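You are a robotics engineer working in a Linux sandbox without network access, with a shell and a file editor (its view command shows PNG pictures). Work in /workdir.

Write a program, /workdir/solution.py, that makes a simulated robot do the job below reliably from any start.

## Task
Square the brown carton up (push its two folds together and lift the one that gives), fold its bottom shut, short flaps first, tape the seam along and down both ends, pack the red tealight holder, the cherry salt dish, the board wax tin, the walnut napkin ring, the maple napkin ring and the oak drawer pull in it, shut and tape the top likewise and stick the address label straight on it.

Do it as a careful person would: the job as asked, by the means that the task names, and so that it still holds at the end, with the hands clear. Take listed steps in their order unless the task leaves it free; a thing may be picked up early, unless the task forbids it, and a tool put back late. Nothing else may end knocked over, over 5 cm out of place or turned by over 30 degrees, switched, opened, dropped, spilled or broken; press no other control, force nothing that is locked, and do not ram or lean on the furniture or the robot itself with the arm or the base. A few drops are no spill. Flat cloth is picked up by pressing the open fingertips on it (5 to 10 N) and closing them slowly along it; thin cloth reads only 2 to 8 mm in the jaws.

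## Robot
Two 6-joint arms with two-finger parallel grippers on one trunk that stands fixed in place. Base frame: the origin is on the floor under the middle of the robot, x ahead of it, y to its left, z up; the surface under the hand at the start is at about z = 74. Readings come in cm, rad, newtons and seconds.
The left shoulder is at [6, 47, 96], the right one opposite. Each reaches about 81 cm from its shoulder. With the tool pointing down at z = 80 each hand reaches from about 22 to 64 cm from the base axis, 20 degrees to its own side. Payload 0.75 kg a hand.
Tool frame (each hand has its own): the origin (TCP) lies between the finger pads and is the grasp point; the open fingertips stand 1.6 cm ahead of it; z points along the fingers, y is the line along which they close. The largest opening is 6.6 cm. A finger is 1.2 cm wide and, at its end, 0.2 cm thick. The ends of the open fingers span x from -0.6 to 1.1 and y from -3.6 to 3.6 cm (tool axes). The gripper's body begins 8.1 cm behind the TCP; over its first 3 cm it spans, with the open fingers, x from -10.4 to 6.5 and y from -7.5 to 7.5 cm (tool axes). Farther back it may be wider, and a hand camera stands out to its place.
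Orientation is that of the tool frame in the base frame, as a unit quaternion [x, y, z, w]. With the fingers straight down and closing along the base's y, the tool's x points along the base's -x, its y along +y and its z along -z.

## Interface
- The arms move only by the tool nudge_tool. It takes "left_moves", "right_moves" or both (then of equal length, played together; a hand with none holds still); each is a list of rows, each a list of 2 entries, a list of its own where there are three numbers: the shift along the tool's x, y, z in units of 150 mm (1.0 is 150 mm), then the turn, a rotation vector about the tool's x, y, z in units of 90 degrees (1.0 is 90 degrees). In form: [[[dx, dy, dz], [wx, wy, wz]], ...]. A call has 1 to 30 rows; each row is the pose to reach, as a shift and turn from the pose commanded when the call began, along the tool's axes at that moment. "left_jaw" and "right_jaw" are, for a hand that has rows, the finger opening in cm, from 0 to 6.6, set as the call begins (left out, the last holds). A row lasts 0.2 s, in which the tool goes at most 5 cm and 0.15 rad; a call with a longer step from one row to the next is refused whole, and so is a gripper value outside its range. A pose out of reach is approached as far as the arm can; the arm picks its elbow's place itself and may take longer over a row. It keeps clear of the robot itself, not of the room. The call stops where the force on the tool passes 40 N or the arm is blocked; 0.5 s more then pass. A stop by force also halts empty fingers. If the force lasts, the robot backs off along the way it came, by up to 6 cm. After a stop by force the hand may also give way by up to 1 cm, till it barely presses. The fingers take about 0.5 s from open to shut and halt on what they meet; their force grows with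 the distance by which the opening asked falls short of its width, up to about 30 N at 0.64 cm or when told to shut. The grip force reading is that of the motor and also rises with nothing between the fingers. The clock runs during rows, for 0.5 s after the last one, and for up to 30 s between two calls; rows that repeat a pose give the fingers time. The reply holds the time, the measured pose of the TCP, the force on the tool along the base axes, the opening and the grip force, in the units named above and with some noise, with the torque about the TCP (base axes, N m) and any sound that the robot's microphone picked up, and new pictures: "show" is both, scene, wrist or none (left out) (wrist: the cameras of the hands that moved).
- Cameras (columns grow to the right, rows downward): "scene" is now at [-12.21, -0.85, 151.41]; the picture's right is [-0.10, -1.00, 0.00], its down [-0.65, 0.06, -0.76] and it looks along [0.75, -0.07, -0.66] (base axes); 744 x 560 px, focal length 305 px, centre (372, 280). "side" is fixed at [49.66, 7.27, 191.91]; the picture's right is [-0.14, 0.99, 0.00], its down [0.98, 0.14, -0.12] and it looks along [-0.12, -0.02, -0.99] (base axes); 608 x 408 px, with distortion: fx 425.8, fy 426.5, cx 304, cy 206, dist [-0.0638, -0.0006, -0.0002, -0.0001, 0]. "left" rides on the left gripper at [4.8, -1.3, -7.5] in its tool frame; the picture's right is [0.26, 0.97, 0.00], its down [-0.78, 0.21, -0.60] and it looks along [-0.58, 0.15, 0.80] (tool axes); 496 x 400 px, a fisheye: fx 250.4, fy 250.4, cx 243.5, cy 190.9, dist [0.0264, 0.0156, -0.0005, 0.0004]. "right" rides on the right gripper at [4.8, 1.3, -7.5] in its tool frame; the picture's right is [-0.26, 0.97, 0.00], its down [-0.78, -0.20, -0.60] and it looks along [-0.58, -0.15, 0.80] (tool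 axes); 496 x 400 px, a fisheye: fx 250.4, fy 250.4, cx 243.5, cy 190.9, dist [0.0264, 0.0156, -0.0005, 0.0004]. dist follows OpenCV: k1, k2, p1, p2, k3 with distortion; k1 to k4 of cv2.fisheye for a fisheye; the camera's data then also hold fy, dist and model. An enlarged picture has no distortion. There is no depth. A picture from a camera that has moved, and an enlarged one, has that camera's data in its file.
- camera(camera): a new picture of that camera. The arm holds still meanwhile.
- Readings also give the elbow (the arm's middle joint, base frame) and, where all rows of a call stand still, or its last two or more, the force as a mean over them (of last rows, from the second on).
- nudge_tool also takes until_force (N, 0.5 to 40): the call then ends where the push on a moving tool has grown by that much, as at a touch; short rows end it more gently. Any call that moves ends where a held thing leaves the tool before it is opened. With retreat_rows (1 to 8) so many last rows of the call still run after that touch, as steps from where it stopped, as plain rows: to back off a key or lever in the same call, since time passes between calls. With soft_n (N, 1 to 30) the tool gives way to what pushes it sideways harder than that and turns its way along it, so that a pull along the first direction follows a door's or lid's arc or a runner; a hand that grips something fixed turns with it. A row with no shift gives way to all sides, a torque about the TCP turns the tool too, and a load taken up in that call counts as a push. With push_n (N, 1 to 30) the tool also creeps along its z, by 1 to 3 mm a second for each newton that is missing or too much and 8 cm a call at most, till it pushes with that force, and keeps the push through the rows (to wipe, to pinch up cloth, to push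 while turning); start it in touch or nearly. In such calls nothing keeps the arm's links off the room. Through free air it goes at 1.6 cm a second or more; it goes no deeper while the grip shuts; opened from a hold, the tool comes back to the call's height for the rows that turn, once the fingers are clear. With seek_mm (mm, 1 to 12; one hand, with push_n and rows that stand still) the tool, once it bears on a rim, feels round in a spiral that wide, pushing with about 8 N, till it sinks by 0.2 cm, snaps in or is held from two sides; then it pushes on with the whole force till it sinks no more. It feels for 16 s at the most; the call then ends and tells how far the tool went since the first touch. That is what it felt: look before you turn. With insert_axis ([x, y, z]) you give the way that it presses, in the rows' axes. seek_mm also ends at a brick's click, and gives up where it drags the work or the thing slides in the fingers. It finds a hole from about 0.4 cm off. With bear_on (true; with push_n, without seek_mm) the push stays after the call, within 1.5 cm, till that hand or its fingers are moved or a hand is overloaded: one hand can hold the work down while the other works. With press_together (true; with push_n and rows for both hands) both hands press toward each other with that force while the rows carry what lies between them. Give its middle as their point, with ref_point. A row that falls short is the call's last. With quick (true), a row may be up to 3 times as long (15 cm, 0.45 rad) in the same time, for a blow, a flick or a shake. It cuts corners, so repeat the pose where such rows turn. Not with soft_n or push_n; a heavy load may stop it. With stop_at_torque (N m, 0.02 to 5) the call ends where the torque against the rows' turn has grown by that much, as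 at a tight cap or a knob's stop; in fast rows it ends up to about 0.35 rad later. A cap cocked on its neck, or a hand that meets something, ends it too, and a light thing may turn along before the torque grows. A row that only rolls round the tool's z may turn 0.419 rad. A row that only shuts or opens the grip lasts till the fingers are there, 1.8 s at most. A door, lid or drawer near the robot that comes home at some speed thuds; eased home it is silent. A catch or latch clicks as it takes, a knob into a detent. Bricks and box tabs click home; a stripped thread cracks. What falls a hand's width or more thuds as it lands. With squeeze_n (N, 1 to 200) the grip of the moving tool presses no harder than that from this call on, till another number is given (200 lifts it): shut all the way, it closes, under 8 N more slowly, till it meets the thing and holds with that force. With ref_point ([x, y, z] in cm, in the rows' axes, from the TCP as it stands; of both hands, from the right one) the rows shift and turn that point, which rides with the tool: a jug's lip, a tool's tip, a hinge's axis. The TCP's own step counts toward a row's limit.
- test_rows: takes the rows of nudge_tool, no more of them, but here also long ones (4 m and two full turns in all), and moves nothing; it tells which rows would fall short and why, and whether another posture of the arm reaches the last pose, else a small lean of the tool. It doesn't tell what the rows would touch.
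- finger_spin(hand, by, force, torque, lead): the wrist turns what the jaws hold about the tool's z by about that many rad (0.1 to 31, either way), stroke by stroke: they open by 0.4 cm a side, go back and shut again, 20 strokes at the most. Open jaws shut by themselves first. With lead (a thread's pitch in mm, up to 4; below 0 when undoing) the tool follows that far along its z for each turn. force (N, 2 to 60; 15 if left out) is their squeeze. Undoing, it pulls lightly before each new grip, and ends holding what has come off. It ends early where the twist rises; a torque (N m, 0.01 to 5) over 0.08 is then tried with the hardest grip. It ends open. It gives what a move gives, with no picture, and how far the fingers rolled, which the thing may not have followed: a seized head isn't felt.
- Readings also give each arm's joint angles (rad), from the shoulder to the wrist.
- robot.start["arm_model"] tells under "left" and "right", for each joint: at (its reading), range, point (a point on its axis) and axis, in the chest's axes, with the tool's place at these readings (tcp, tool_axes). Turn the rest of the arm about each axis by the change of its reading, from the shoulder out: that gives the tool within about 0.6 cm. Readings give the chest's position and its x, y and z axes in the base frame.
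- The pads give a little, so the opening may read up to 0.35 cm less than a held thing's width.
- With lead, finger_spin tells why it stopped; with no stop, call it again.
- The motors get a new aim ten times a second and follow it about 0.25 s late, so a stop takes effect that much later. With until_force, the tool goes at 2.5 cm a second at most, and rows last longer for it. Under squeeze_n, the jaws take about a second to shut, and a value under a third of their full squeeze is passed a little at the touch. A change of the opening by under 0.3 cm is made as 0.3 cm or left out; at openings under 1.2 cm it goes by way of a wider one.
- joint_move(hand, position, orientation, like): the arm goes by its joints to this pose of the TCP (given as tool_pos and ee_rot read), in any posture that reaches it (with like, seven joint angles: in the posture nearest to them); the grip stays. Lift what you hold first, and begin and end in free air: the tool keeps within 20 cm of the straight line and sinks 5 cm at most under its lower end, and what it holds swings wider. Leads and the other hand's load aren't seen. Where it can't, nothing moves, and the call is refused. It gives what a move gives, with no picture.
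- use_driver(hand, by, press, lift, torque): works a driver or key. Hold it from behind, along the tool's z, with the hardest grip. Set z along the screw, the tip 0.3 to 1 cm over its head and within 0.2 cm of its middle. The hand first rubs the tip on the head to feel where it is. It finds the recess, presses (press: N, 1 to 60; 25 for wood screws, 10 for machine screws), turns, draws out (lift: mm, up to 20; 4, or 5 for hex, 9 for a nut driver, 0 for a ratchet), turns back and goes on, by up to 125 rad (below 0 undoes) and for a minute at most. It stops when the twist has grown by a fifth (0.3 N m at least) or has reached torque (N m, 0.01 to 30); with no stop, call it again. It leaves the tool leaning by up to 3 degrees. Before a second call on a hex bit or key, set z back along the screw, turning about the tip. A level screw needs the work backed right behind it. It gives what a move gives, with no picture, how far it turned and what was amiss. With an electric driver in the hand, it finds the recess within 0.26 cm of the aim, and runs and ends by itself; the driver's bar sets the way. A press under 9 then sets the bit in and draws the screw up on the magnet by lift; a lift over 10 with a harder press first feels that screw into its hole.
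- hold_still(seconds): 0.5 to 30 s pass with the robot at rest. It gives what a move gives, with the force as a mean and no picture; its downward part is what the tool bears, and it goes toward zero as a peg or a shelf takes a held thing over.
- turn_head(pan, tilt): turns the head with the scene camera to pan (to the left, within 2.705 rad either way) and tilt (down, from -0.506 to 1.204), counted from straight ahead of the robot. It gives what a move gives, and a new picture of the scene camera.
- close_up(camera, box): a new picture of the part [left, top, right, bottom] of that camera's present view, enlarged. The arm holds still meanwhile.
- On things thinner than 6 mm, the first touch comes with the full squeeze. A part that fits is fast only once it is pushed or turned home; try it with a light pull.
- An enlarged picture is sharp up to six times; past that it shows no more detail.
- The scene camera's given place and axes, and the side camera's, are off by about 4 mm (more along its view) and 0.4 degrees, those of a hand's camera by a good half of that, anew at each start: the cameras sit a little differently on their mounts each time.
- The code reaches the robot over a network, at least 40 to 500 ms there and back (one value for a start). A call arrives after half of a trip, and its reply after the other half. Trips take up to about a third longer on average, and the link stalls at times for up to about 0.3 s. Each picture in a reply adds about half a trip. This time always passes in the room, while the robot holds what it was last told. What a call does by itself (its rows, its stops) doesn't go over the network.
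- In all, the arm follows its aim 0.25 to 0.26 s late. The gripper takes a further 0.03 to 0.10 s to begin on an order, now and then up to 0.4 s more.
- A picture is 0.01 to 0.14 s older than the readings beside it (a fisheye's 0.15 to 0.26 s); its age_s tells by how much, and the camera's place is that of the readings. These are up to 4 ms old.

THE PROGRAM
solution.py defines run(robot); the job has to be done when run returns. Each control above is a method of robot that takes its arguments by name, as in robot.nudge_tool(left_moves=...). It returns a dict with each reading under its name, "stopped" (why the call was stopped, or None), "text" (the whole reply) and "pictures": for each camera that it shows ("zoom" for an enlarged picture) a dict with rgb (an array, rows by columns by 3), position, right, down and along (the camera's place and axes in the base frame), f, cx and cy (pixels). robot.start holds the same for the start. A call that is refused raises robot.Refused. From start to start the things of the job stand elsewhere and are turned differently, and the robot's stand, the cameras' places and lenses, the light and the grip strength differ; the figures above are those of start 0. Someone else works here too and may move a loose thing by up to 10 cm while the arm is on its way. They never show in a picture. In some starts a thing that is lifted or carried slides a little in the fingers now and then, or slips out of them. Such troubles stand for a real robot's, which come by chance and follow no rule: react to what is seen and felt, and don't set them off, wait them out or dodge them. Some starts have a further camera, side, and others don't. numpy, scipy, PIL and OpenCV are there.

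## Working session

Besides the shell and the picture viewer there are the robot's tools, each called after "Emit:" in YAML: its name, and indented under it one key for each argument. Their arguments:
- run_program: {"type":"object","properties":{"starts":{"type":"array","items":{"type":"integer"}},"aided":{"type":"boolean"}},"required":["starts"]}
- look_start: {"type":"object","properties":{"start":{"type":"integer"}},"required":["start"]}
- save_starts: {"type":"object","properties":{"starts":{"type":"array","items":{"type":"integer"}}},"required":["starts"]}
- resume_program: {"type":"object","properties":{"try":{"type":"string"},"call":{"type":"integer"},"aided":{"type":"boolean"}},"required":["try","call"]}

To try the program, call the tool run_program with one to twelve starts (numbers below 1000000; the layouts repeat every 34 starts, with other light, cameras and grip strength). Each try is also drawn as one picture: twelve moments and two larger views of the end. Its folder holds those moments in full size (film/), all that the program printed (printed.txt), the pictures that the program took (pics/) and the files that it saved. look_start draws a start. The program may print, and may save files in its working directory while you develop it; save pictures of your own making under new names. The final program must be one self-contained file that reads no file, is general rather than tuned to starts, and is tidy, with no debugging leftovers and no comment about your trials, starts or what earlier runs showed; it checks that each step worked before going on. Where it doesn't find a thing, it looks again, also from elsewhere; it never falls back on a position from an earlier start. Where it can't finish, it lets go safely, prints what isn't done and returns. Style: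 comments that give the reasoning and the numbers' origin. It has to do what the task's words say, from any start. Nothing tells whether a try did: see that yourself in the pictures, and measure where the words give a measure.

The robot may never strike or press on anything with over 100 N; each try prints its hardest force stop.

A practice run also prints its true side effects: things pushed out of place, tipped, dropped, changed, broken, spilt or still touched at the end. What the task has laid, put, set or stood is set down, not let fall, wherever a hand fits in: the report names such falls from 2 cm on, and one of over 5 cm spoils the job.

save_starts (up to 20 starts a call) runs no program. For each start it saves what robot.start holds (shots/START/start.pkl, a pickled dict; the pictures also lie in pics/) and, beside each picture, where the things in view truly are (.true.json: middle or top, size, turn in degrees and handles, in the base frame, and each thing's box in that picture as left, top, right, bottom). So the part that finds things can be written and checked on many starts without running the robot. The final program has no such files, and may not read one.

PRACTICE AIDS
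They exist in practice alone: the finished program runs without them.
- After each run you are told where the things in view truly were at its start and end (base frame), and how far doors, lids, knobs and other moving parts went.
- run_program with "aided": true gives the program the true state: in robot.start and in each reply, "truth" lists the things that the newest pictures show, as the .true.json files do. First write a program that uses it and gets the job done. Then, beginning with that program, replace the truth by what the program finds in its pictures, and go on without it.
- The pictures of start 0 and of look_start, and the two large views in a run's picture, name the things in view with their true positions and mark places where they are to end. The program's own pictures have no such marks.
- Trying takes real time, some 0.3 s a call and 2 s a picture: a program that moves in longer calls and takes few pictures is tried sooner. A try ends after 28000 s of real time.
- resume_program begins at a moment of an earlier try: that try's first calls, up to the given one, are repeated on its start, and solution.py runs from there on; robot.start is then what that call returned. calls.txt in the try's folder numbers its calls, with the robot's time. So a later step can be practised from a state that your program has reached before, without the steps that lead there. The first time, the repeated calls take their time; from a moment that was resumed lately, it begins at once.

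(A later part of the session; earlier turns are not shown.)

View /tmp/m.png

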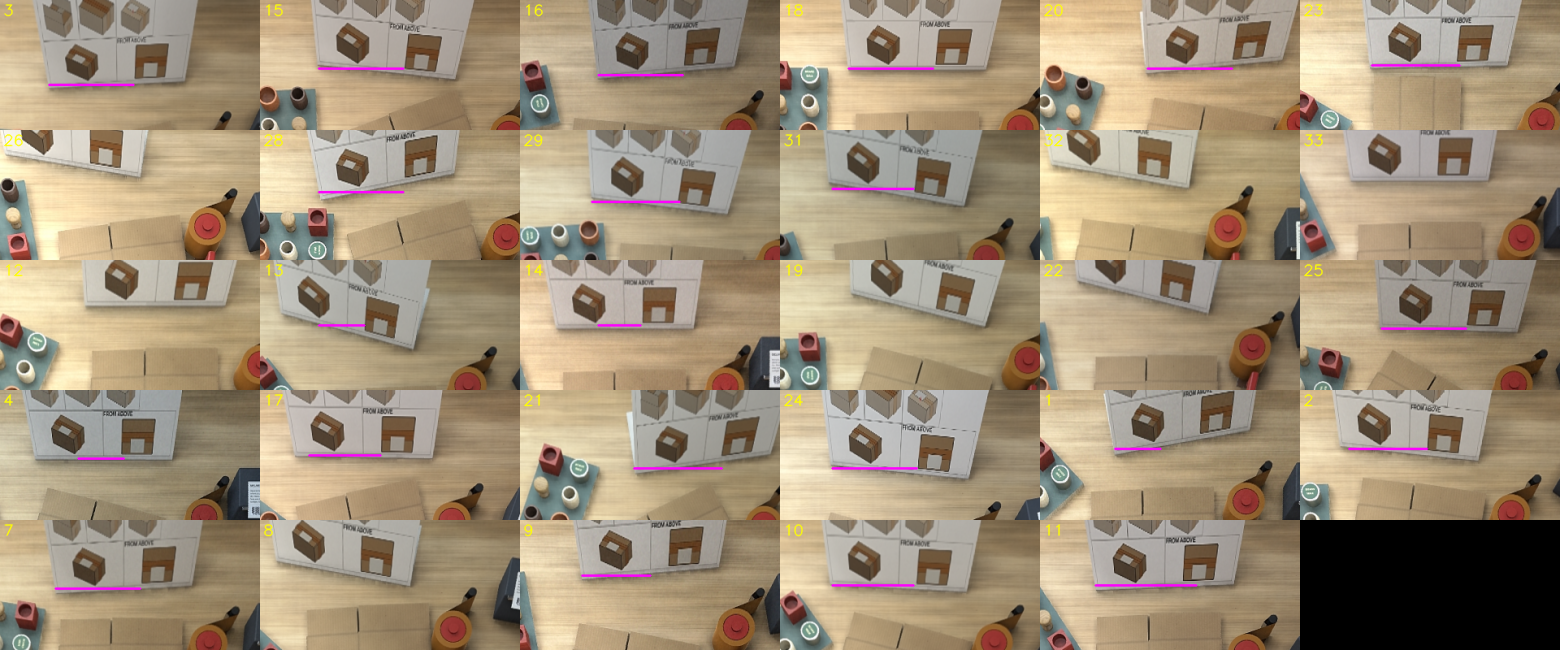

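```bash
cd /workdir/dev/p; wc -l *.py; cat h_gun.py
```

```text
   414 a_core.py
   165 b_sight.py
   411 c_things.py
   285 d_bench.py
   155 dev.py
   251 e_square.py
   163 f_turn.py
   139 g_fold.py
   249 h_gun.py
   264 h_tape.py
   122 i_pack.py
   109 j_label.py
    66 k_job.py
    25 x1.py
     1 x2.py
    29 x3.py
    52 x4.py
    34 x5.py
    19 x6.py
    31 x7.py
     6 x8.py
  2990 total


# ---------------------------------------------------------------------------------------------
# Handling the tape gun
# ---------------------------------------------------------------------------------------------

def gun_axes(pitch, e):
    """The gun's own x, y and z when it stands over a line along e, its head down by the pitch."""
    x = e * np.cos(rad(pitch)) - Z * np.sin(rad(pitch))
    y = e * np.sin(rad(pitch)) + Z * np.cos(rad(pitch))
    return np.column_stack([x, y, np.cross(x, y)])


def tipped_gun(share, yaw):
    """Its axes on the way from lying on its plate (0) to standing at a pitch of 65 (1)."""
    lying = about_z(rad(yaw))
    return spin(share * spin_of(gun_axes(65, lying[:, 0]) @ lying.T)) @ lying


def by_size(*ranges):
    """All changes of x, y and yaw in these ranges, the smallest first; 5 degrees count as 1 cm."""
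    return np.array(sorted(itertools.product(*ranges), key=lambda c: np.hypot(c[0], c[1]) + abs(c[2]) / 5))


class GunHandling(Step):
    """Slides the lying gun about with the right hand, and gets it back if it has fallen."""

    # In the gun's frame: the grip close behind the head, where the weight twists it least, a grip
    # at the handle's end, and the middle of the gun's 0.42 kg.
    GRIP, END, MIDDLE = vec(-9.1, -2.6, 2.3), vec(-15.5, -2.6, 3.1), vec(-1.9, -1, 2.4)
    WEIGHT = -0.42 * 9.81 * Z
    HULL = np.concatenate(HEAD)

    def __init__(self, bench):
        super().__init__(bench)
        self.gun = bench.gun
        self.home = None     # where it lay when the hand first took it
        self.fell_at = None  # where it has left the fingers, until it is found on its plate again

    def room(self, points):
        """The least distance from points (last but one axis) to the carton and the other things."""
        return np.minimum(self.bench.room(points, without=[self.gun]),
                          self.carton.distance(points).min(axis=-1))

    def wrist_yaw(self, point, yaw, most):
        """A yaw of the hand at a point, counted the way the wrist turns from the arm's heading."""
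        outward = azimuth(point - self.right.shoulder)
        return outward + np.clip(wrap(yaw - outward), -most, most)

    def hand_at(self, point, yaw, held=DOWN):
        return point, about_z(rad(self.wrist_yaw(point, yaw, 165))) @ held

    def at_handle(self, place, held=DOWN):
        return self.hand_at(placed(self.GRIP, *place), place[2], held)

    def holds_gun(self):
        return 1.5 < self.body.opening(self.right) < 3.2  # the handle is 2.2 cm wide, the roller 2.4

    def take(self, pose, squeeze=200):
        body, right = self.body, self.right
        self.fly(right, raised(pose, 14), right_jaw=5)
        body.go(right, [raised(pose, 8), raised(pose, 4.5), pose], step=1.5)
        body.jaws(right, 0, rows=6, squeeze_n=squeeze)
        log_hand(self, 'gun gripped', right)
        if not self.holds_gun():
            self.let_gun_go()
            raise Trouble('the fingers missed the tape gun')

    def grip_gun(self, held=DOWN):
        seen = None
        while seen is None or np.abs(self.gun.place - seen)[:2].max() > 1.5:
            seen = self.gun.place
            self.fly(self.right, raised(self.at_handle(seen, held), 14), right_jaw=5)
            self.bench.spot(self.gun)
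        self.take(self.at_handle(self.gun.place, held))
        if self.home is None:
            self.home = self.gun.place.copy()

    def let_gun_go(self):
        self.right.load, self.right.push_at = [], TIP
        self.body.jaws(self.right, 5, squeeze_n=200)
        self.rise(14, self.right)

    def drag(self, way):
        """Moves the gun over the table, which rubs with about 2 N, and lets it go."""
        try:
            rubbed = [(p, R, 2 * unit(last[0] - p)) for last, (p, R) in zip(way, way[1:])]
            self.body.go(self.right, rubbed + way[-1:], step=1, twist=0.06)
        finally:
            self.let_gun_go()

    def route(self, goal):
        """Places by which the gun slides to a goal: straight on, or in a bow round what is in the way."""
        gun = self.gun
        start, goal = (vec(x, y, self.wrist_yaw(placed(self.GRIP, x, y, yaw), yaw, 180))
                       for x, y, yaw in (gun.place, goal))
        shares = np.linspace(0, 1, 16)[:, None]
        waves = np.sin(np.pi * shares * (1, 2))
        outline = np.concatenate([self.HULL[::2], gun.solid, gun.spots, swept([(self.GRIP, DOWN)], 2.2)[::2]])
        steps = vec(4, 4, 20, 2, 2, 10)

        def places(bow):
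            return start + shares * (goal - start) + waves @ bow.reshape(2, 3)

        def merit(bow):
            room = self.room(np.array([gun.at(outline, place) for place in places(bow)]))
            on_table = places(bow)[:, 0] - self.bench.front - 6
            return np.minimum(np.minimum(room, on_table), 1.5).sum() - 0.5 * np.abs(bow / steps).sum()

        across = left_of(goal - start) / max(np.linalg.norm(level(goal - start)), 1)
        bows = [climb(merit, np.r_[by * across, NONE], steps, 3) for by in (0, -12, 12)]
        return places(max(bows, key=lambda pair: pair[1])[0])

    def slide_gun(self, goal, slack=0.5):
        """Slides the gun to a place, unless it lies within slack cm of it. Tells whether it did."""
        if np.abs(self.gun.points(goal) - self.gun.points()).max() < slack:
            return False
        self.grip_gun()
        self.drag([self.at_handle(place) for place in self.route(goal)])
        self.gun.place = goal.copy()
        log_hand(self, f'gun slid {goal.round(1)} {Dev.seen["red tape gun"]["centre"]}', self.right)
        return True

    def slide_home(self):
        if self.home is None:
            return
        if self.fell_at is not None:
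            self.recover()
        for _ in range(3):
            self.bench.spot(self.gun)
            if not self.slide_gun(self.home, 2):
                return
            self.bench.retire(self.right)
        raise Trouble("the tape gun isn't back at its place")

    # ----- after a fall -----

    def find_fallen(self):
        """It rests on its plate, on its roll, or on edge on two of handle, roller and roll."""
        guns = [FallenGun(axes) for axes in (np.eye(3), turn(X, 180), *(gun_axes(p, X) for p in (-7, 130, 201)))]

        def likeliest(edges, near, reach):
            merits = []
            for gun in guns:
                gun.place, merit = gun.find(edges, near, reach)
                merits.append(merit)
            log('  fallen', np.round(merits, 2), guns[np.argmax(merits)].place.round(1), Dev.truth.get('red tape gun'))
            return guns[np.argmax(merits)] if max(merits) > 0.22 else None

        gun = likeliest(self.bench.edges(block((25, -68, TABLE), (80, 25, TABLE))), vec(52, -22), (28, 46))
        near = gun.place[:2] if gun else self.fell_at[:2]
        for edges, reach in self.bench.looks(vec(*near, TABLE) + block((-8, -8, 0), (8, 8, 8)), 8.0, self.right):
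            gun = likeliest(edges, near, (reach, reach))
            if gun:
                return gun
        raise Trouble("the fallen tape gun can't be seen")

    def topple(self, gun):
        """Pushes over a gun that stands on edge: onto its plate, if there is room on that side."""
        x, _, z = gun.solid.T

        def at_roll(side, by):  # so far beside the middle of the roll's upper half
            return poke(self.right, gun.at(gun.lift + vec(0, side * by - 2.9, 3.8)))

        def room(side):
            lying = gun.at(np.column_stack([x, side * (z + 2.9) - 2.9, 0 * z + 3]))
            return min(self.room(np.r_[lying, swept([at_roll(side, -5.5)], 0)]), 0) + 2 * side

        side = max((1, -1), key=room)
        self.fly(self.right, raised(at_roll(side, -7), 14), right_jaw=0)
        self.body.go(self.right, [at_roll(side, -5.5), at_roll(side, 3.5)], step=1)
        self.rise(12, self.right)

    def handle_grip(self, gun, place):
        """The hand's pose at the handle of a gun that lies flat, or None if it can't get there."""
        if gun.axes[2, 2] > 0:
            pose = self.at_handle(place)
        else:
            pose = self.hand_at(gun.at(gun.lying(self.END), place), place[2] + 180)
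        leant = self.right.within_reach(pose)
        if leant[1][2, 2] < -np.cos(rad(22)) and self.right.ease(leant) > 0 and self.room(swept([leant], 5)) > 0.3:
            return pose
        return None

    def tow(self, gun):
        """Pulls a gun by its roller to where the hand can get at its handle."""
        # The blade and the plate lie behind the roller, on a line 37 degrees off the gun's axis.
        ahead = azimuth(gun.axes @ heading(-37))

        def hand(place, flip):
            pose = self.hand_at(gun.at(gun.lying(ROLLER), place), place[2] + ahead + flip)
            return self.right.within_reach(pose)

        def room(place, flip):
            return self.room(np.r_[gun.points(place)[::2], swept([hand(place, flip)], 5)])

        for change in by_size(range(-28, 13, 4), range(-28, 29, 4), range(-90, 91, 15)):
            places = gun.place + np.linspace(0, 1, 7)[:, None] * change
            if all(self.handle_grip(gun, places[-1] + (more, 0, 0)) for more in (0, 2)):
                for flip in (0, 180):
                    way, tight = [hand(place, flip) for place in places], min(room(gun.place, flip), 1) - 0.5
                    if tight > -2 and self.right.ease(*way) > 0 and all(room(at, flip) > tight for at in places):
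                        log('  tow', change, flip, round(tight, 1))
                        self.take(way[0])
                        self.drag(way)
                        return
        raise Trouble('the fallen tape gun is out of reach')

    def turn_gun_over(self, gun):
        """Held lightly by its handle's end, it swings head down; then it is laid on its other side."""
        body, right = self.body, self.right
        outline = np.concatenate([HANDLE, self.HULL, self.HULL + 6 * X, swept([(self.END, DOWN)], 5)])
        place, _ = climb(lambda at: min(self.room(placed(outline, *at)), 3) - np.abs(at - self.home).sum() / 20,
                         self.home, (2, 2, 6), 2)
        end, upright = self.hand_at(placed(self.END, *place), place[2])

        def lowered(angle, tilt, spare=0):  # the head is 26 cm from the grip, and is dragged a little
            point = end + 30 * (1 - np.cos(rad(angle))) * heading(place[2]) + (26 * np.sin(rad(angle)) + spare) * Z
            return point, turn(heading(place[2] + 90), -tilt) @ upright

        p, R = self.handle_grip(gun, gun.place)
        self.take((p, R), squeeze=12)
        right.load = [(self.WEIGHT, NONE)]
        body.go(right, [(p + ahead * heading(gun.place[2]) + up * Z, R)
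                        for ahead, up in ((2, 12), (8, 22), (14, 33))], step=2)
        log_hand(self, f'hangs {Dev.seen["red tape gun"]}', right)
        body.go(right, body.arc(right, lowered(68, 0, 9)), step=2, twist=0.1, hold=2)
        body.jaws(right, 0, squeeze_n=200)  # now the pads hold it at some 25 degrees from plumb
        body.go(right, lowered(68, 40, 4), step=1.5, twist=0.07)
        log_hand(self, f'tilted {place.round()} {Dev.seen["red tape gun"]}', right)
        body.go(right, [lowered(angle, 0.6 * angle) for angle in (68, 55, 40, 20, 0)], step=1.5, twist=0.07)
        self.let_gun_go()

    def recover(self):
        """Gets the fallen gun to lie on its plate with its handle in reach."""
        for _ in range(6):
            self.bench.retire(self.right)
            gun = self.find_fallen()
            self.gun.place = gun.place
            if abs(gun.axes[2, 2]) < 0.5:
                self.topple(gun)
            elif not self.handle_grip(gun, gun.place):
                self.tow(gun)
            elif gun.axes[2, 2] < 0:
                self.turn_gun_over(gun)
            else:
                self.fell_at = None
                return
        raise Trouble("the fallen tape gun won't lie on its plate")
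```

```bash
cd /workdir/dev/p; cat h_tape.py; cat x7.py
```

```text
# ---------------------------------------------------------------------------------------------
# Taping
# ---------------------------------------------------------------------------------------------

class Taping(GunHandling):
    # Tool axes in the gun's frame. Slanted toward the head, the fingers let the wrist follow all pitches.
    HELD = frame_zy(leaning((-X, 30)), -Y)
    # For each N of their squeeze, the pads hold 1.4 N cm before the handle twists between them and
    # wedges them apart, and then 0.23 N cm more for each degree.
    HOLD, GIVE = 1.4, 0.23
    PUSH = 6  # on the end walls; tape sticks from about 4.5 N on
    # The heavy gun is carried low, and tipped only so far that it would fall back on its plate.
    CARRIED = 0.7
    # What the scene camera sees of the standing gun: the roll, the roller and the tape between them.
    MARKS = np.concatenate([circle(5.3 * Z, 5.4, -140, 140, 24), circle(5.3 * Z, 3.75, count=24),
                            circle(0.5 * Z, 5.4, -130, -50, 8), circle(ROLLER + 2.5 * Z, 1.22, count=12),
                            line((4.8, 2.5, 5.3), (9.5, -6.6, 5.3), 1)[3:],
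                            line((11.6, -6.7, 0.5), (11.6, -6.7, 5.3), 1)])

    def __init__(self, bench):
        super().__init__(bench)
        self.held = self.HELD  # the tool's axes in the frame of an upright gun
        self.aside = 0.0  # by how much the roller is aimed left of the seam, to end up on it
        self.squeeze = None  # the force of the grip on the handle

    def holding(self, roller, axes, force=NONE):
        """The hand's pose for a place of the roller, the gun's axes and a push on the roller.

        Pushed, the gun turns between the pads about the fingers' length, so the hand turns back
        by as much; else the push would fall short, and the roller would bear on one end only.
        """
        R = axes @ self.held
        lever = R @ self.right.push_at
        weight, middle = self.right.load[0]
        torque = (np.cross(lever, force) + np.cross(R @ middle, weight)) @ axes[:, 2] / self.squeeze
        twist = (torque - np.clip(torque, -self.HOLD, self.HOLD)) / self.GIVE
        return roller - lever, turn(R[:, 2], -twist / (R[:, 2] @ axes[:, 2])) @ R, force

    def over_table(self, roller, axes, clearance):
        """The hand's pose for a gun whose roller is over a point, and which clears the table."""
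        height = TABLE + clearance - ((self.HULL - ROLLER) @ axes[2]).min()
        return level(roller) + height * Z + axes @ (self.GRIP - ROLLER), axes @ self.HELD

    def way_up(self, place):
        """Lifted flat, the gun would swing in the jaws; so its head stays down while it is tipped up."""
        return [self.at_handle(place, self.HELD)] + [
            self.over_table(placed(ROLLER, *place), tipped_gun(share, place[2]),
                            np.interp(share, [0, 0.2, 0.5, self.CARRIED], [0, 0.6, 0.8, 3]))
            for share in np.linspace(0.1, self.CARRIED, 7)]

    def beside_carton(self):
        """Where the gun leaves the table: near the shoulder, which lifts more from there."""
        carton = self.carton
        return self.over_table(carton.centre + 19 * carton.e - 17 * carton.n,
                               tipped_gun(self.CARRIED, carton.yaw + 20), 3)

    def near_seam(self, along, aside, up, pitch):
        carton = self.carton
        return self.holding(carton.top + along * carton.e + aside * carton.n + up * Z, gun_axes(pitch, carton.e))

    def lifting_place(self):
        """The nearest place at which the hand clears the deck and the wrist can stand the gun up."""
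        gun = self.gun

        def room(place):
            return self.room(gun.points(place)[::4])

        tight = min(room(gun.place) - 0.2, 1)
        for change in by_size(range(-12, 13), range(-8, 13, 2), range(-24, 25, 8)):
            way = self.way_up(gun.place + change)
            head = np.concatenate([p + (self.HULL - self.GRIP) @ self.HELD @ R.T for p, R in way[3:]])
            way = [raised(way[0], by) for by in (14, 10, 6, 3)] + way
            spare = change.any()  # for the error of the slide
            # With the standing gun over 62 cm from its axis, the shoulder stalls.
            if (np.linalg.norm(level(gun.at(ROLLER, gun.place + change) - self.right.shoulder)) < 62 - spare and
                    self.right.ease(*way) > 4 + 2 * spare and
                    self.room(np.r_[swept(way, 5), head]) > 0.4 + 0.4 * spare and
                    all(room(gun.place + change * share) > tight for share in (0.33, 0.67, 1))):
                log('  gun', gun.place.round(1), change)
                return gun.place + change
        raise Trouble('there is no room to stand the tape gun up')

    def lift_gun(self):
        self.held, self.aside = self.HELD, 0.0
        self.squeeze = np.clip(self.body.reading['right_grasp_force'], 23, 30)  # where HOLD and GIVE apply
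        self.right.load = [(self.WEIGHT, self.HELD.T @ (self.MIDDLE - self.GRIP))]
        self.right.push_at = self.HELD.T @ (ROLLER - self.GRIP)
        self.body.go(self.right, self.way_up(self.gun.place), step=1.5, twist=0.07)
        log_gun(self, 'stands')
        self.body.go(self.right, self.beside_carton(), step=2, twist=0.07)
        log_gun(self, 'beside')

    def lay_gun_down(self):
        """From wherever it is: off the carton, over to its place and down the way it came."""
        body, right, carton = self.body, self.right, self.carton
        way = self.way_up(self.gun.place)
        p, R = right.aim[:2]
        roller = p + R @ right.push_at
        if (roller - carton.top) @ carton.n > -12:  # it rises toward the shoulder, in case that has stalled
            body.shift(right, (carton.top[2] + 6 - roller[2]) * Z - 4 * carton.n, step=1.5)
            body.go(right, [self.near_seam(4, -17, 5, 65), self.beside_carton()], step=2, twist=0.07)
            log_gun(self, 'beside')
        else:
            way = way[:1 + np.argmin([np.linalg.norm(pose[0] - p) for pose in way])]
        body.go(right, way[::-1], step=1.5, twist=0.07)

    def return_gun(self):
        """Lays it down where it was lifted. If it has slipped out, it is fetched from where it fell."""
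        right = self.right
        for _ in range(3):
            with suppress(Halted):
                if self.holds_gun():
                    self.lay_gun_down()
                    self.let_gun_go()
                    return
        print('The tape gun has left the fingers before it was laid down.')
        log('RETRY gun slipped', Dev.n)
        self.fell_at = right.aim[0] + right.aim[1] @ right.push_at
        self.bench.draw_back()
        with suppress(Trouble):  # it is tried again when the gun is needed
            self.slide_home()

    def measure_gun(self):
        """The gun's weight tilts it in the jaws, by up to 12 degrees or 4 cm at the roller."""
        p, R = self.body.pose(self.right)
        axes = R @ self.HELD.T

        def strokes(slip):  # a rotation vector in degrees, and a shift along the handle
            return p + slip[3] * axes[:, 0] + (self.MARKS - self.GRIP) @ (axes @ spin(rad(slip[:3]))).T

        def merit(slip, blur=4):  # flat pads leave it little room to turn about its other axes
            return edges.agreement(strokes(slip), blur).mean() - (0.005, 0, 0.01, 0.02) @ slip ** 2

        edges = self.bench.edges(strokes(np.zeros(4)), 5)
        slip = max((vec(0, tilt, twist, 0) for tilt in range(-8, 17) for twist in (-2, 0, 2)), key=merit)
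        for blur, share in ((4, 1), (1, 0.3)):
            slip, fit = climb(lambda trial: merit(trial, blur), slip, share * vec(1, 1, 1, 0.3), 3)
        log('  gun in hand', slip.round(1), f'{fit:.2f}')
        if fit < 0.3:
            raise Trouble("the tape gun doesn't sit right in the fingers")
        tilt = rad(slip[1]) * Y
        self.right.push_at = self.HELD.T @ (spin(tilt) @ (ROLLER - self.GRIP) + slip[3] * X)
        # Set quite upright, it would swing back by two thirds of the tilt at the first push. Left
        # to lean by over 7 degrees, it would stand on the roller's rim and keel over farther.
        self.held = spin(rad(max(slip[1] / 3, slip[1] - 6)) * Y).T @ self.HELD

    def roll(self, *spots, step=0.7, twist=0.05):
        """Takes the roller through spots: along the seam, up from the top, pitch, push along, push up.

        Tape sticks to the seam only within about 1.5 cm of it, so each call corrects the next.
        """
        carton = self.carton
        self.body.heard = []
        # A push on the near wall shifts the roller to the right, the more so in a weak grip.
        drift = np.interp(self.squeeze, (23, 30), (0.25, 0.12))
        self.body.go(self.right, [
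            self.holding(carton.top + along * carton.e + up * Z + (self.aside - drift * min(push, 0)) * carton.n,
                         gun_axes(pitch, carton.e), push * carton.e + push_up * Z)
            for along, up, pitch, push, push_up in spots], step=step, twist=twist)
        off = (self.body.pose(self.right)[0] - self.right.aim[0]) @ carton.n + self.aside
        p, R = self.body.pose(self.right)
        off += (R - self.right.aim[1]) @ self.right.push_at @ carton.n
        self.aside = np.clip(self.aside - 0.6 * off, -1.2, 1.2)
        log_gun(self, str(spots[-1]))
        if spots[-1][:2] in Dev.shots: log_side(self, str(spots[-1]))

    def hold_aside(self):
        """The left hand leaves the seam to the gun and presses near the long wall instead."""
        carton, body = self.carton, self.body
        p, R, _ = self.left.aim
        body.go(self.left, [(p + 1.5 * Z, R), (p + 5 * Z - carton.e + 2 * carton.n, R),
                            (p + 6 * Z + 10 * carton.n, R)], step=2)
        R = frame_zx(leaning((carton.n, 38)), -carton.n)
        spot = carton.top + 6.5 * carton.n
        self.fly(self.left, tip_at(spot + 5 * Z + 2.5 * carton.n, R), left_jaw=0)
        body.go(self.left, [tip_at(spot + 1.5 * Z, R), tip_at(spot + 0.2 * Z, R, 18 * Z)], step=1)

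    def lay_strip(self):
        """Up the far wall, along the seam and down the near wall, with the roller lifted at the edges."""
        body = self.body
        wall, top = LENGTH / 2 + CARD + 1.25, 1.35  # the roller's middle when it touches them
        body.go(self.right, [self.near_seam(17, -16, 1, 70), self.near_seam(17, -4, 4, 87)], step=2.5, twist=0.06)
        self.measure_gun()
        self.roll((17, 3, 88, 0, 0), (wall + 1.5, -5, 94, 0, 0), step=2)
        self.roll((wall, -5, 105, 0, 0))
        self.roll((wall, -5, 105, self.PUSH, 0))
        self.roll((wall, -3, 105, self.PUSH, 0))
        self.roll((wall, -0.8, 105, self.PUSH, 0))
        self.roll((wall, -0.8, 102, 0, 0), (wall + 0.5, 0.8, 98, 0, 0), (wall - 0.5, 2.6, 95, 0, 0), (8.3, 2.6, 90, 0, 0))
        self.roll((8.3, top, 90, 0, 8))
        self.roll((6.5, top, 88, 0, 8))
        self.hold_aside()
        self.roll((1.5, top, 83, 0, 8))
        self.roll((-4, top, 77, 0, 8))
        self.roll((-9.4, top, 72, 0, 8))
        self.roll((-9.4, top, 72, 0, 0), (-9.7, 2.6, 70, 0, 0), (-14, 2.3, 55, 0, 0))
        self.roll((-14, -1.7, 38, 0, 0), (-wall, -1.7, 38, 0, 0))
        self.roll((-wall, -1.7, 38, -self.PUSH, 0))
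        self.roll((-wall, -5.4, 38, -self.PUSH, 0), step=0.4)
        # From a pitch of 47 on, the blade meets the wall and cuts the tape.
        self.roll((-wall, -5.2, 53, -3, 0))
        self.roll((-wall, -5.2, 53, 0, 0), (-wall - 2, -4, 55, 0, 0))
        self.roll((-16, 0, 65, 0, 0), (-16, 6, 72, 0, 0), step=2, twist=0.08)

    def across(self, view, points, first, last):
        """The tints on lines across the seam, from first to last cm left of some points."""
        offsets = np.linspace(first, last, 49)[:, None] * self.carton.n
        return sample(view.tints(), view.project(points[..., None, :] + offsets))

    def seam_taped(self, view):
        """A bare seam shows as a line that is darker by about 0.7; the tape hides it."""
        alongs = np.linspace(-10.2, 10.2, 12)[:, None] + np.linspace(-0.3, 0.3, 5)
        light = self.across(view, self.carton.top + alongs[..., None] * self.carton.e, -1.2, 1.2)
        light = light[..., 2].mean(axis=1)
        log('  seam', (100 * (np.median(light, axis=1) - light.min(axis=1))).round().astype(int))
        return np.all(np.median(light, axis=1) - light.min(axis=1) < 0.2)

    def end_taped(self, view, way):
        """On the walls the tape is more orange than the card beside it, by 0.35 or more."""
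        points = self.carton.top + (LENGTH / 2 + CARD) * way - np.arange(1, 5.1, 0.25)[:, None] * Z
        middle, *sides = (self.across(view, points, *band).mean(axis=1) @ vec(1, -1, 0)
                          for band in ((-1.5, 1.5), (3.3, 4.5), (-4.5, -3.3)))
        log('  end', (10 * (middle - np.max(sides, axis=0))).round().astype(int))
        return np.all(middle - np.max(sides, axis=0) > 0.15)

    def inspect(self):
        """Looks for the tape on the seam and on both ends; only a hand's camera sees the far one."""
        scene = self.bench.see_carton().view
        carton = self.carton
        e, n = carton.e, carton.n
        end = (LENGTH / 2 + CARD) * e
        pose = carton.top + end + 5.6 * e - 3 * n + 3 * Z, frame_zx(0.4 * n - 0.9 * Z, e)
        beside = pose[0] - 10 * n + 4 * Z, pose[1]
        self.fly(self.right, beside, right_jaw=6.6)
        self.body.go(self.right, pose, hold=1)
        behind = self.bench.hand_view(self.right, carton.top + end - 3 * Z, 6)
        self.body.go(self.right, beside)
        self.bench.retire(self.right)
        log_view(self, 'far leg', behind); log_view(self, 'taped', scene)
        parts = {'the far end': self.end_taped(behind, e), 'the seam': self.seam_taped(scene),
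                 'the near end': self.end_taped(scene, -e)}
        bare = [part for part, taped in parts.items() if not taped]
        if bare:
            raise Trouble('tape is missing on ' + ' and '.join(bare))

    def make_ready(self):
        if self.fell_at is not None:
            self.slide_home()
        self.bench.spot(self.gun)
        self.slide_gun(self.lifting_place())

    def run(self):
        """Tapes the flaps that the left hand holds shut."""
        self.grip_gun(self.HELD)
        try:
            self.lift_gun()
            self.lay_strip()
        finally:
            self.return_gun()
        self.rise(3, self.left)
        self.bench.draw_back()
        self.inspect()
def drops(bench, t):
    body, right, gun = bench.body, bench.body.right, bench.gun; Dev.tag = 'drops'
    rng = np.random.default_rng(int(abs(gun.place[0]) * 1000))
    for k in range(4):
        try:
            c = bench.carton
            t.make_ready(); t.grip_gun(t.HELD); t.lift_gun()
            way = [right.aim, t.near_seam(17, -16, 1, 70), t.near_seam(17, -4, 4, 87), t.near_seam(17, 0, 3, 88), t.near_seam(14.1, 0, -5, 94), t.near_seam(13.1, 0, -5, 105)]
            u = rng.uniform(0, 4.99); i = int(u); a, b = way[i], way[i + 1]
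            mid = lambda s: (a[0] + (b[0] - a[0]) * s, a[1] @ spin(spin_of(a[1].T @ b[1]) * s))
            body.go(right, way[1:i + 1] + [mid(u - i)], step=2.5, twist=0.06)
            log('DROP', round(u, 2))
            with suppress(Halted): body.go(right, mid(min(u - i + 0.15, 1)), step=1.5, twist=0.06, hold=3, right_jaw=3.2)
            body.jaws(right, 0)
            t.return_gun()
            for _ in range(2):
                if t.fell_at is not None or np.abs(gun.place - t.home)[:2].max() > 2:
                    try: bench.draw_back(); t.slide_home(); break
                    except Trouble as x: log_trouble(x)
            if t.fell_at is not None: log('LOST', Dev.n); break
            bench.see_carton(reach=4); log('BACK', Dev.n, cstr())
        except Trouble as x:
            log_trouble(x); break
_init = Taping.__init__
def init(self, bench): _init(self, bench); Dev.taping = self
Taping.__init__ = init
def run(robot):
    bench = drive(robot, last='tape1', tries=3)
    try: drops(bench, Dev.taping); bench.draw_back()
    except Exception:
        import traceback; log('CRASH', traceback.format_exc())
```

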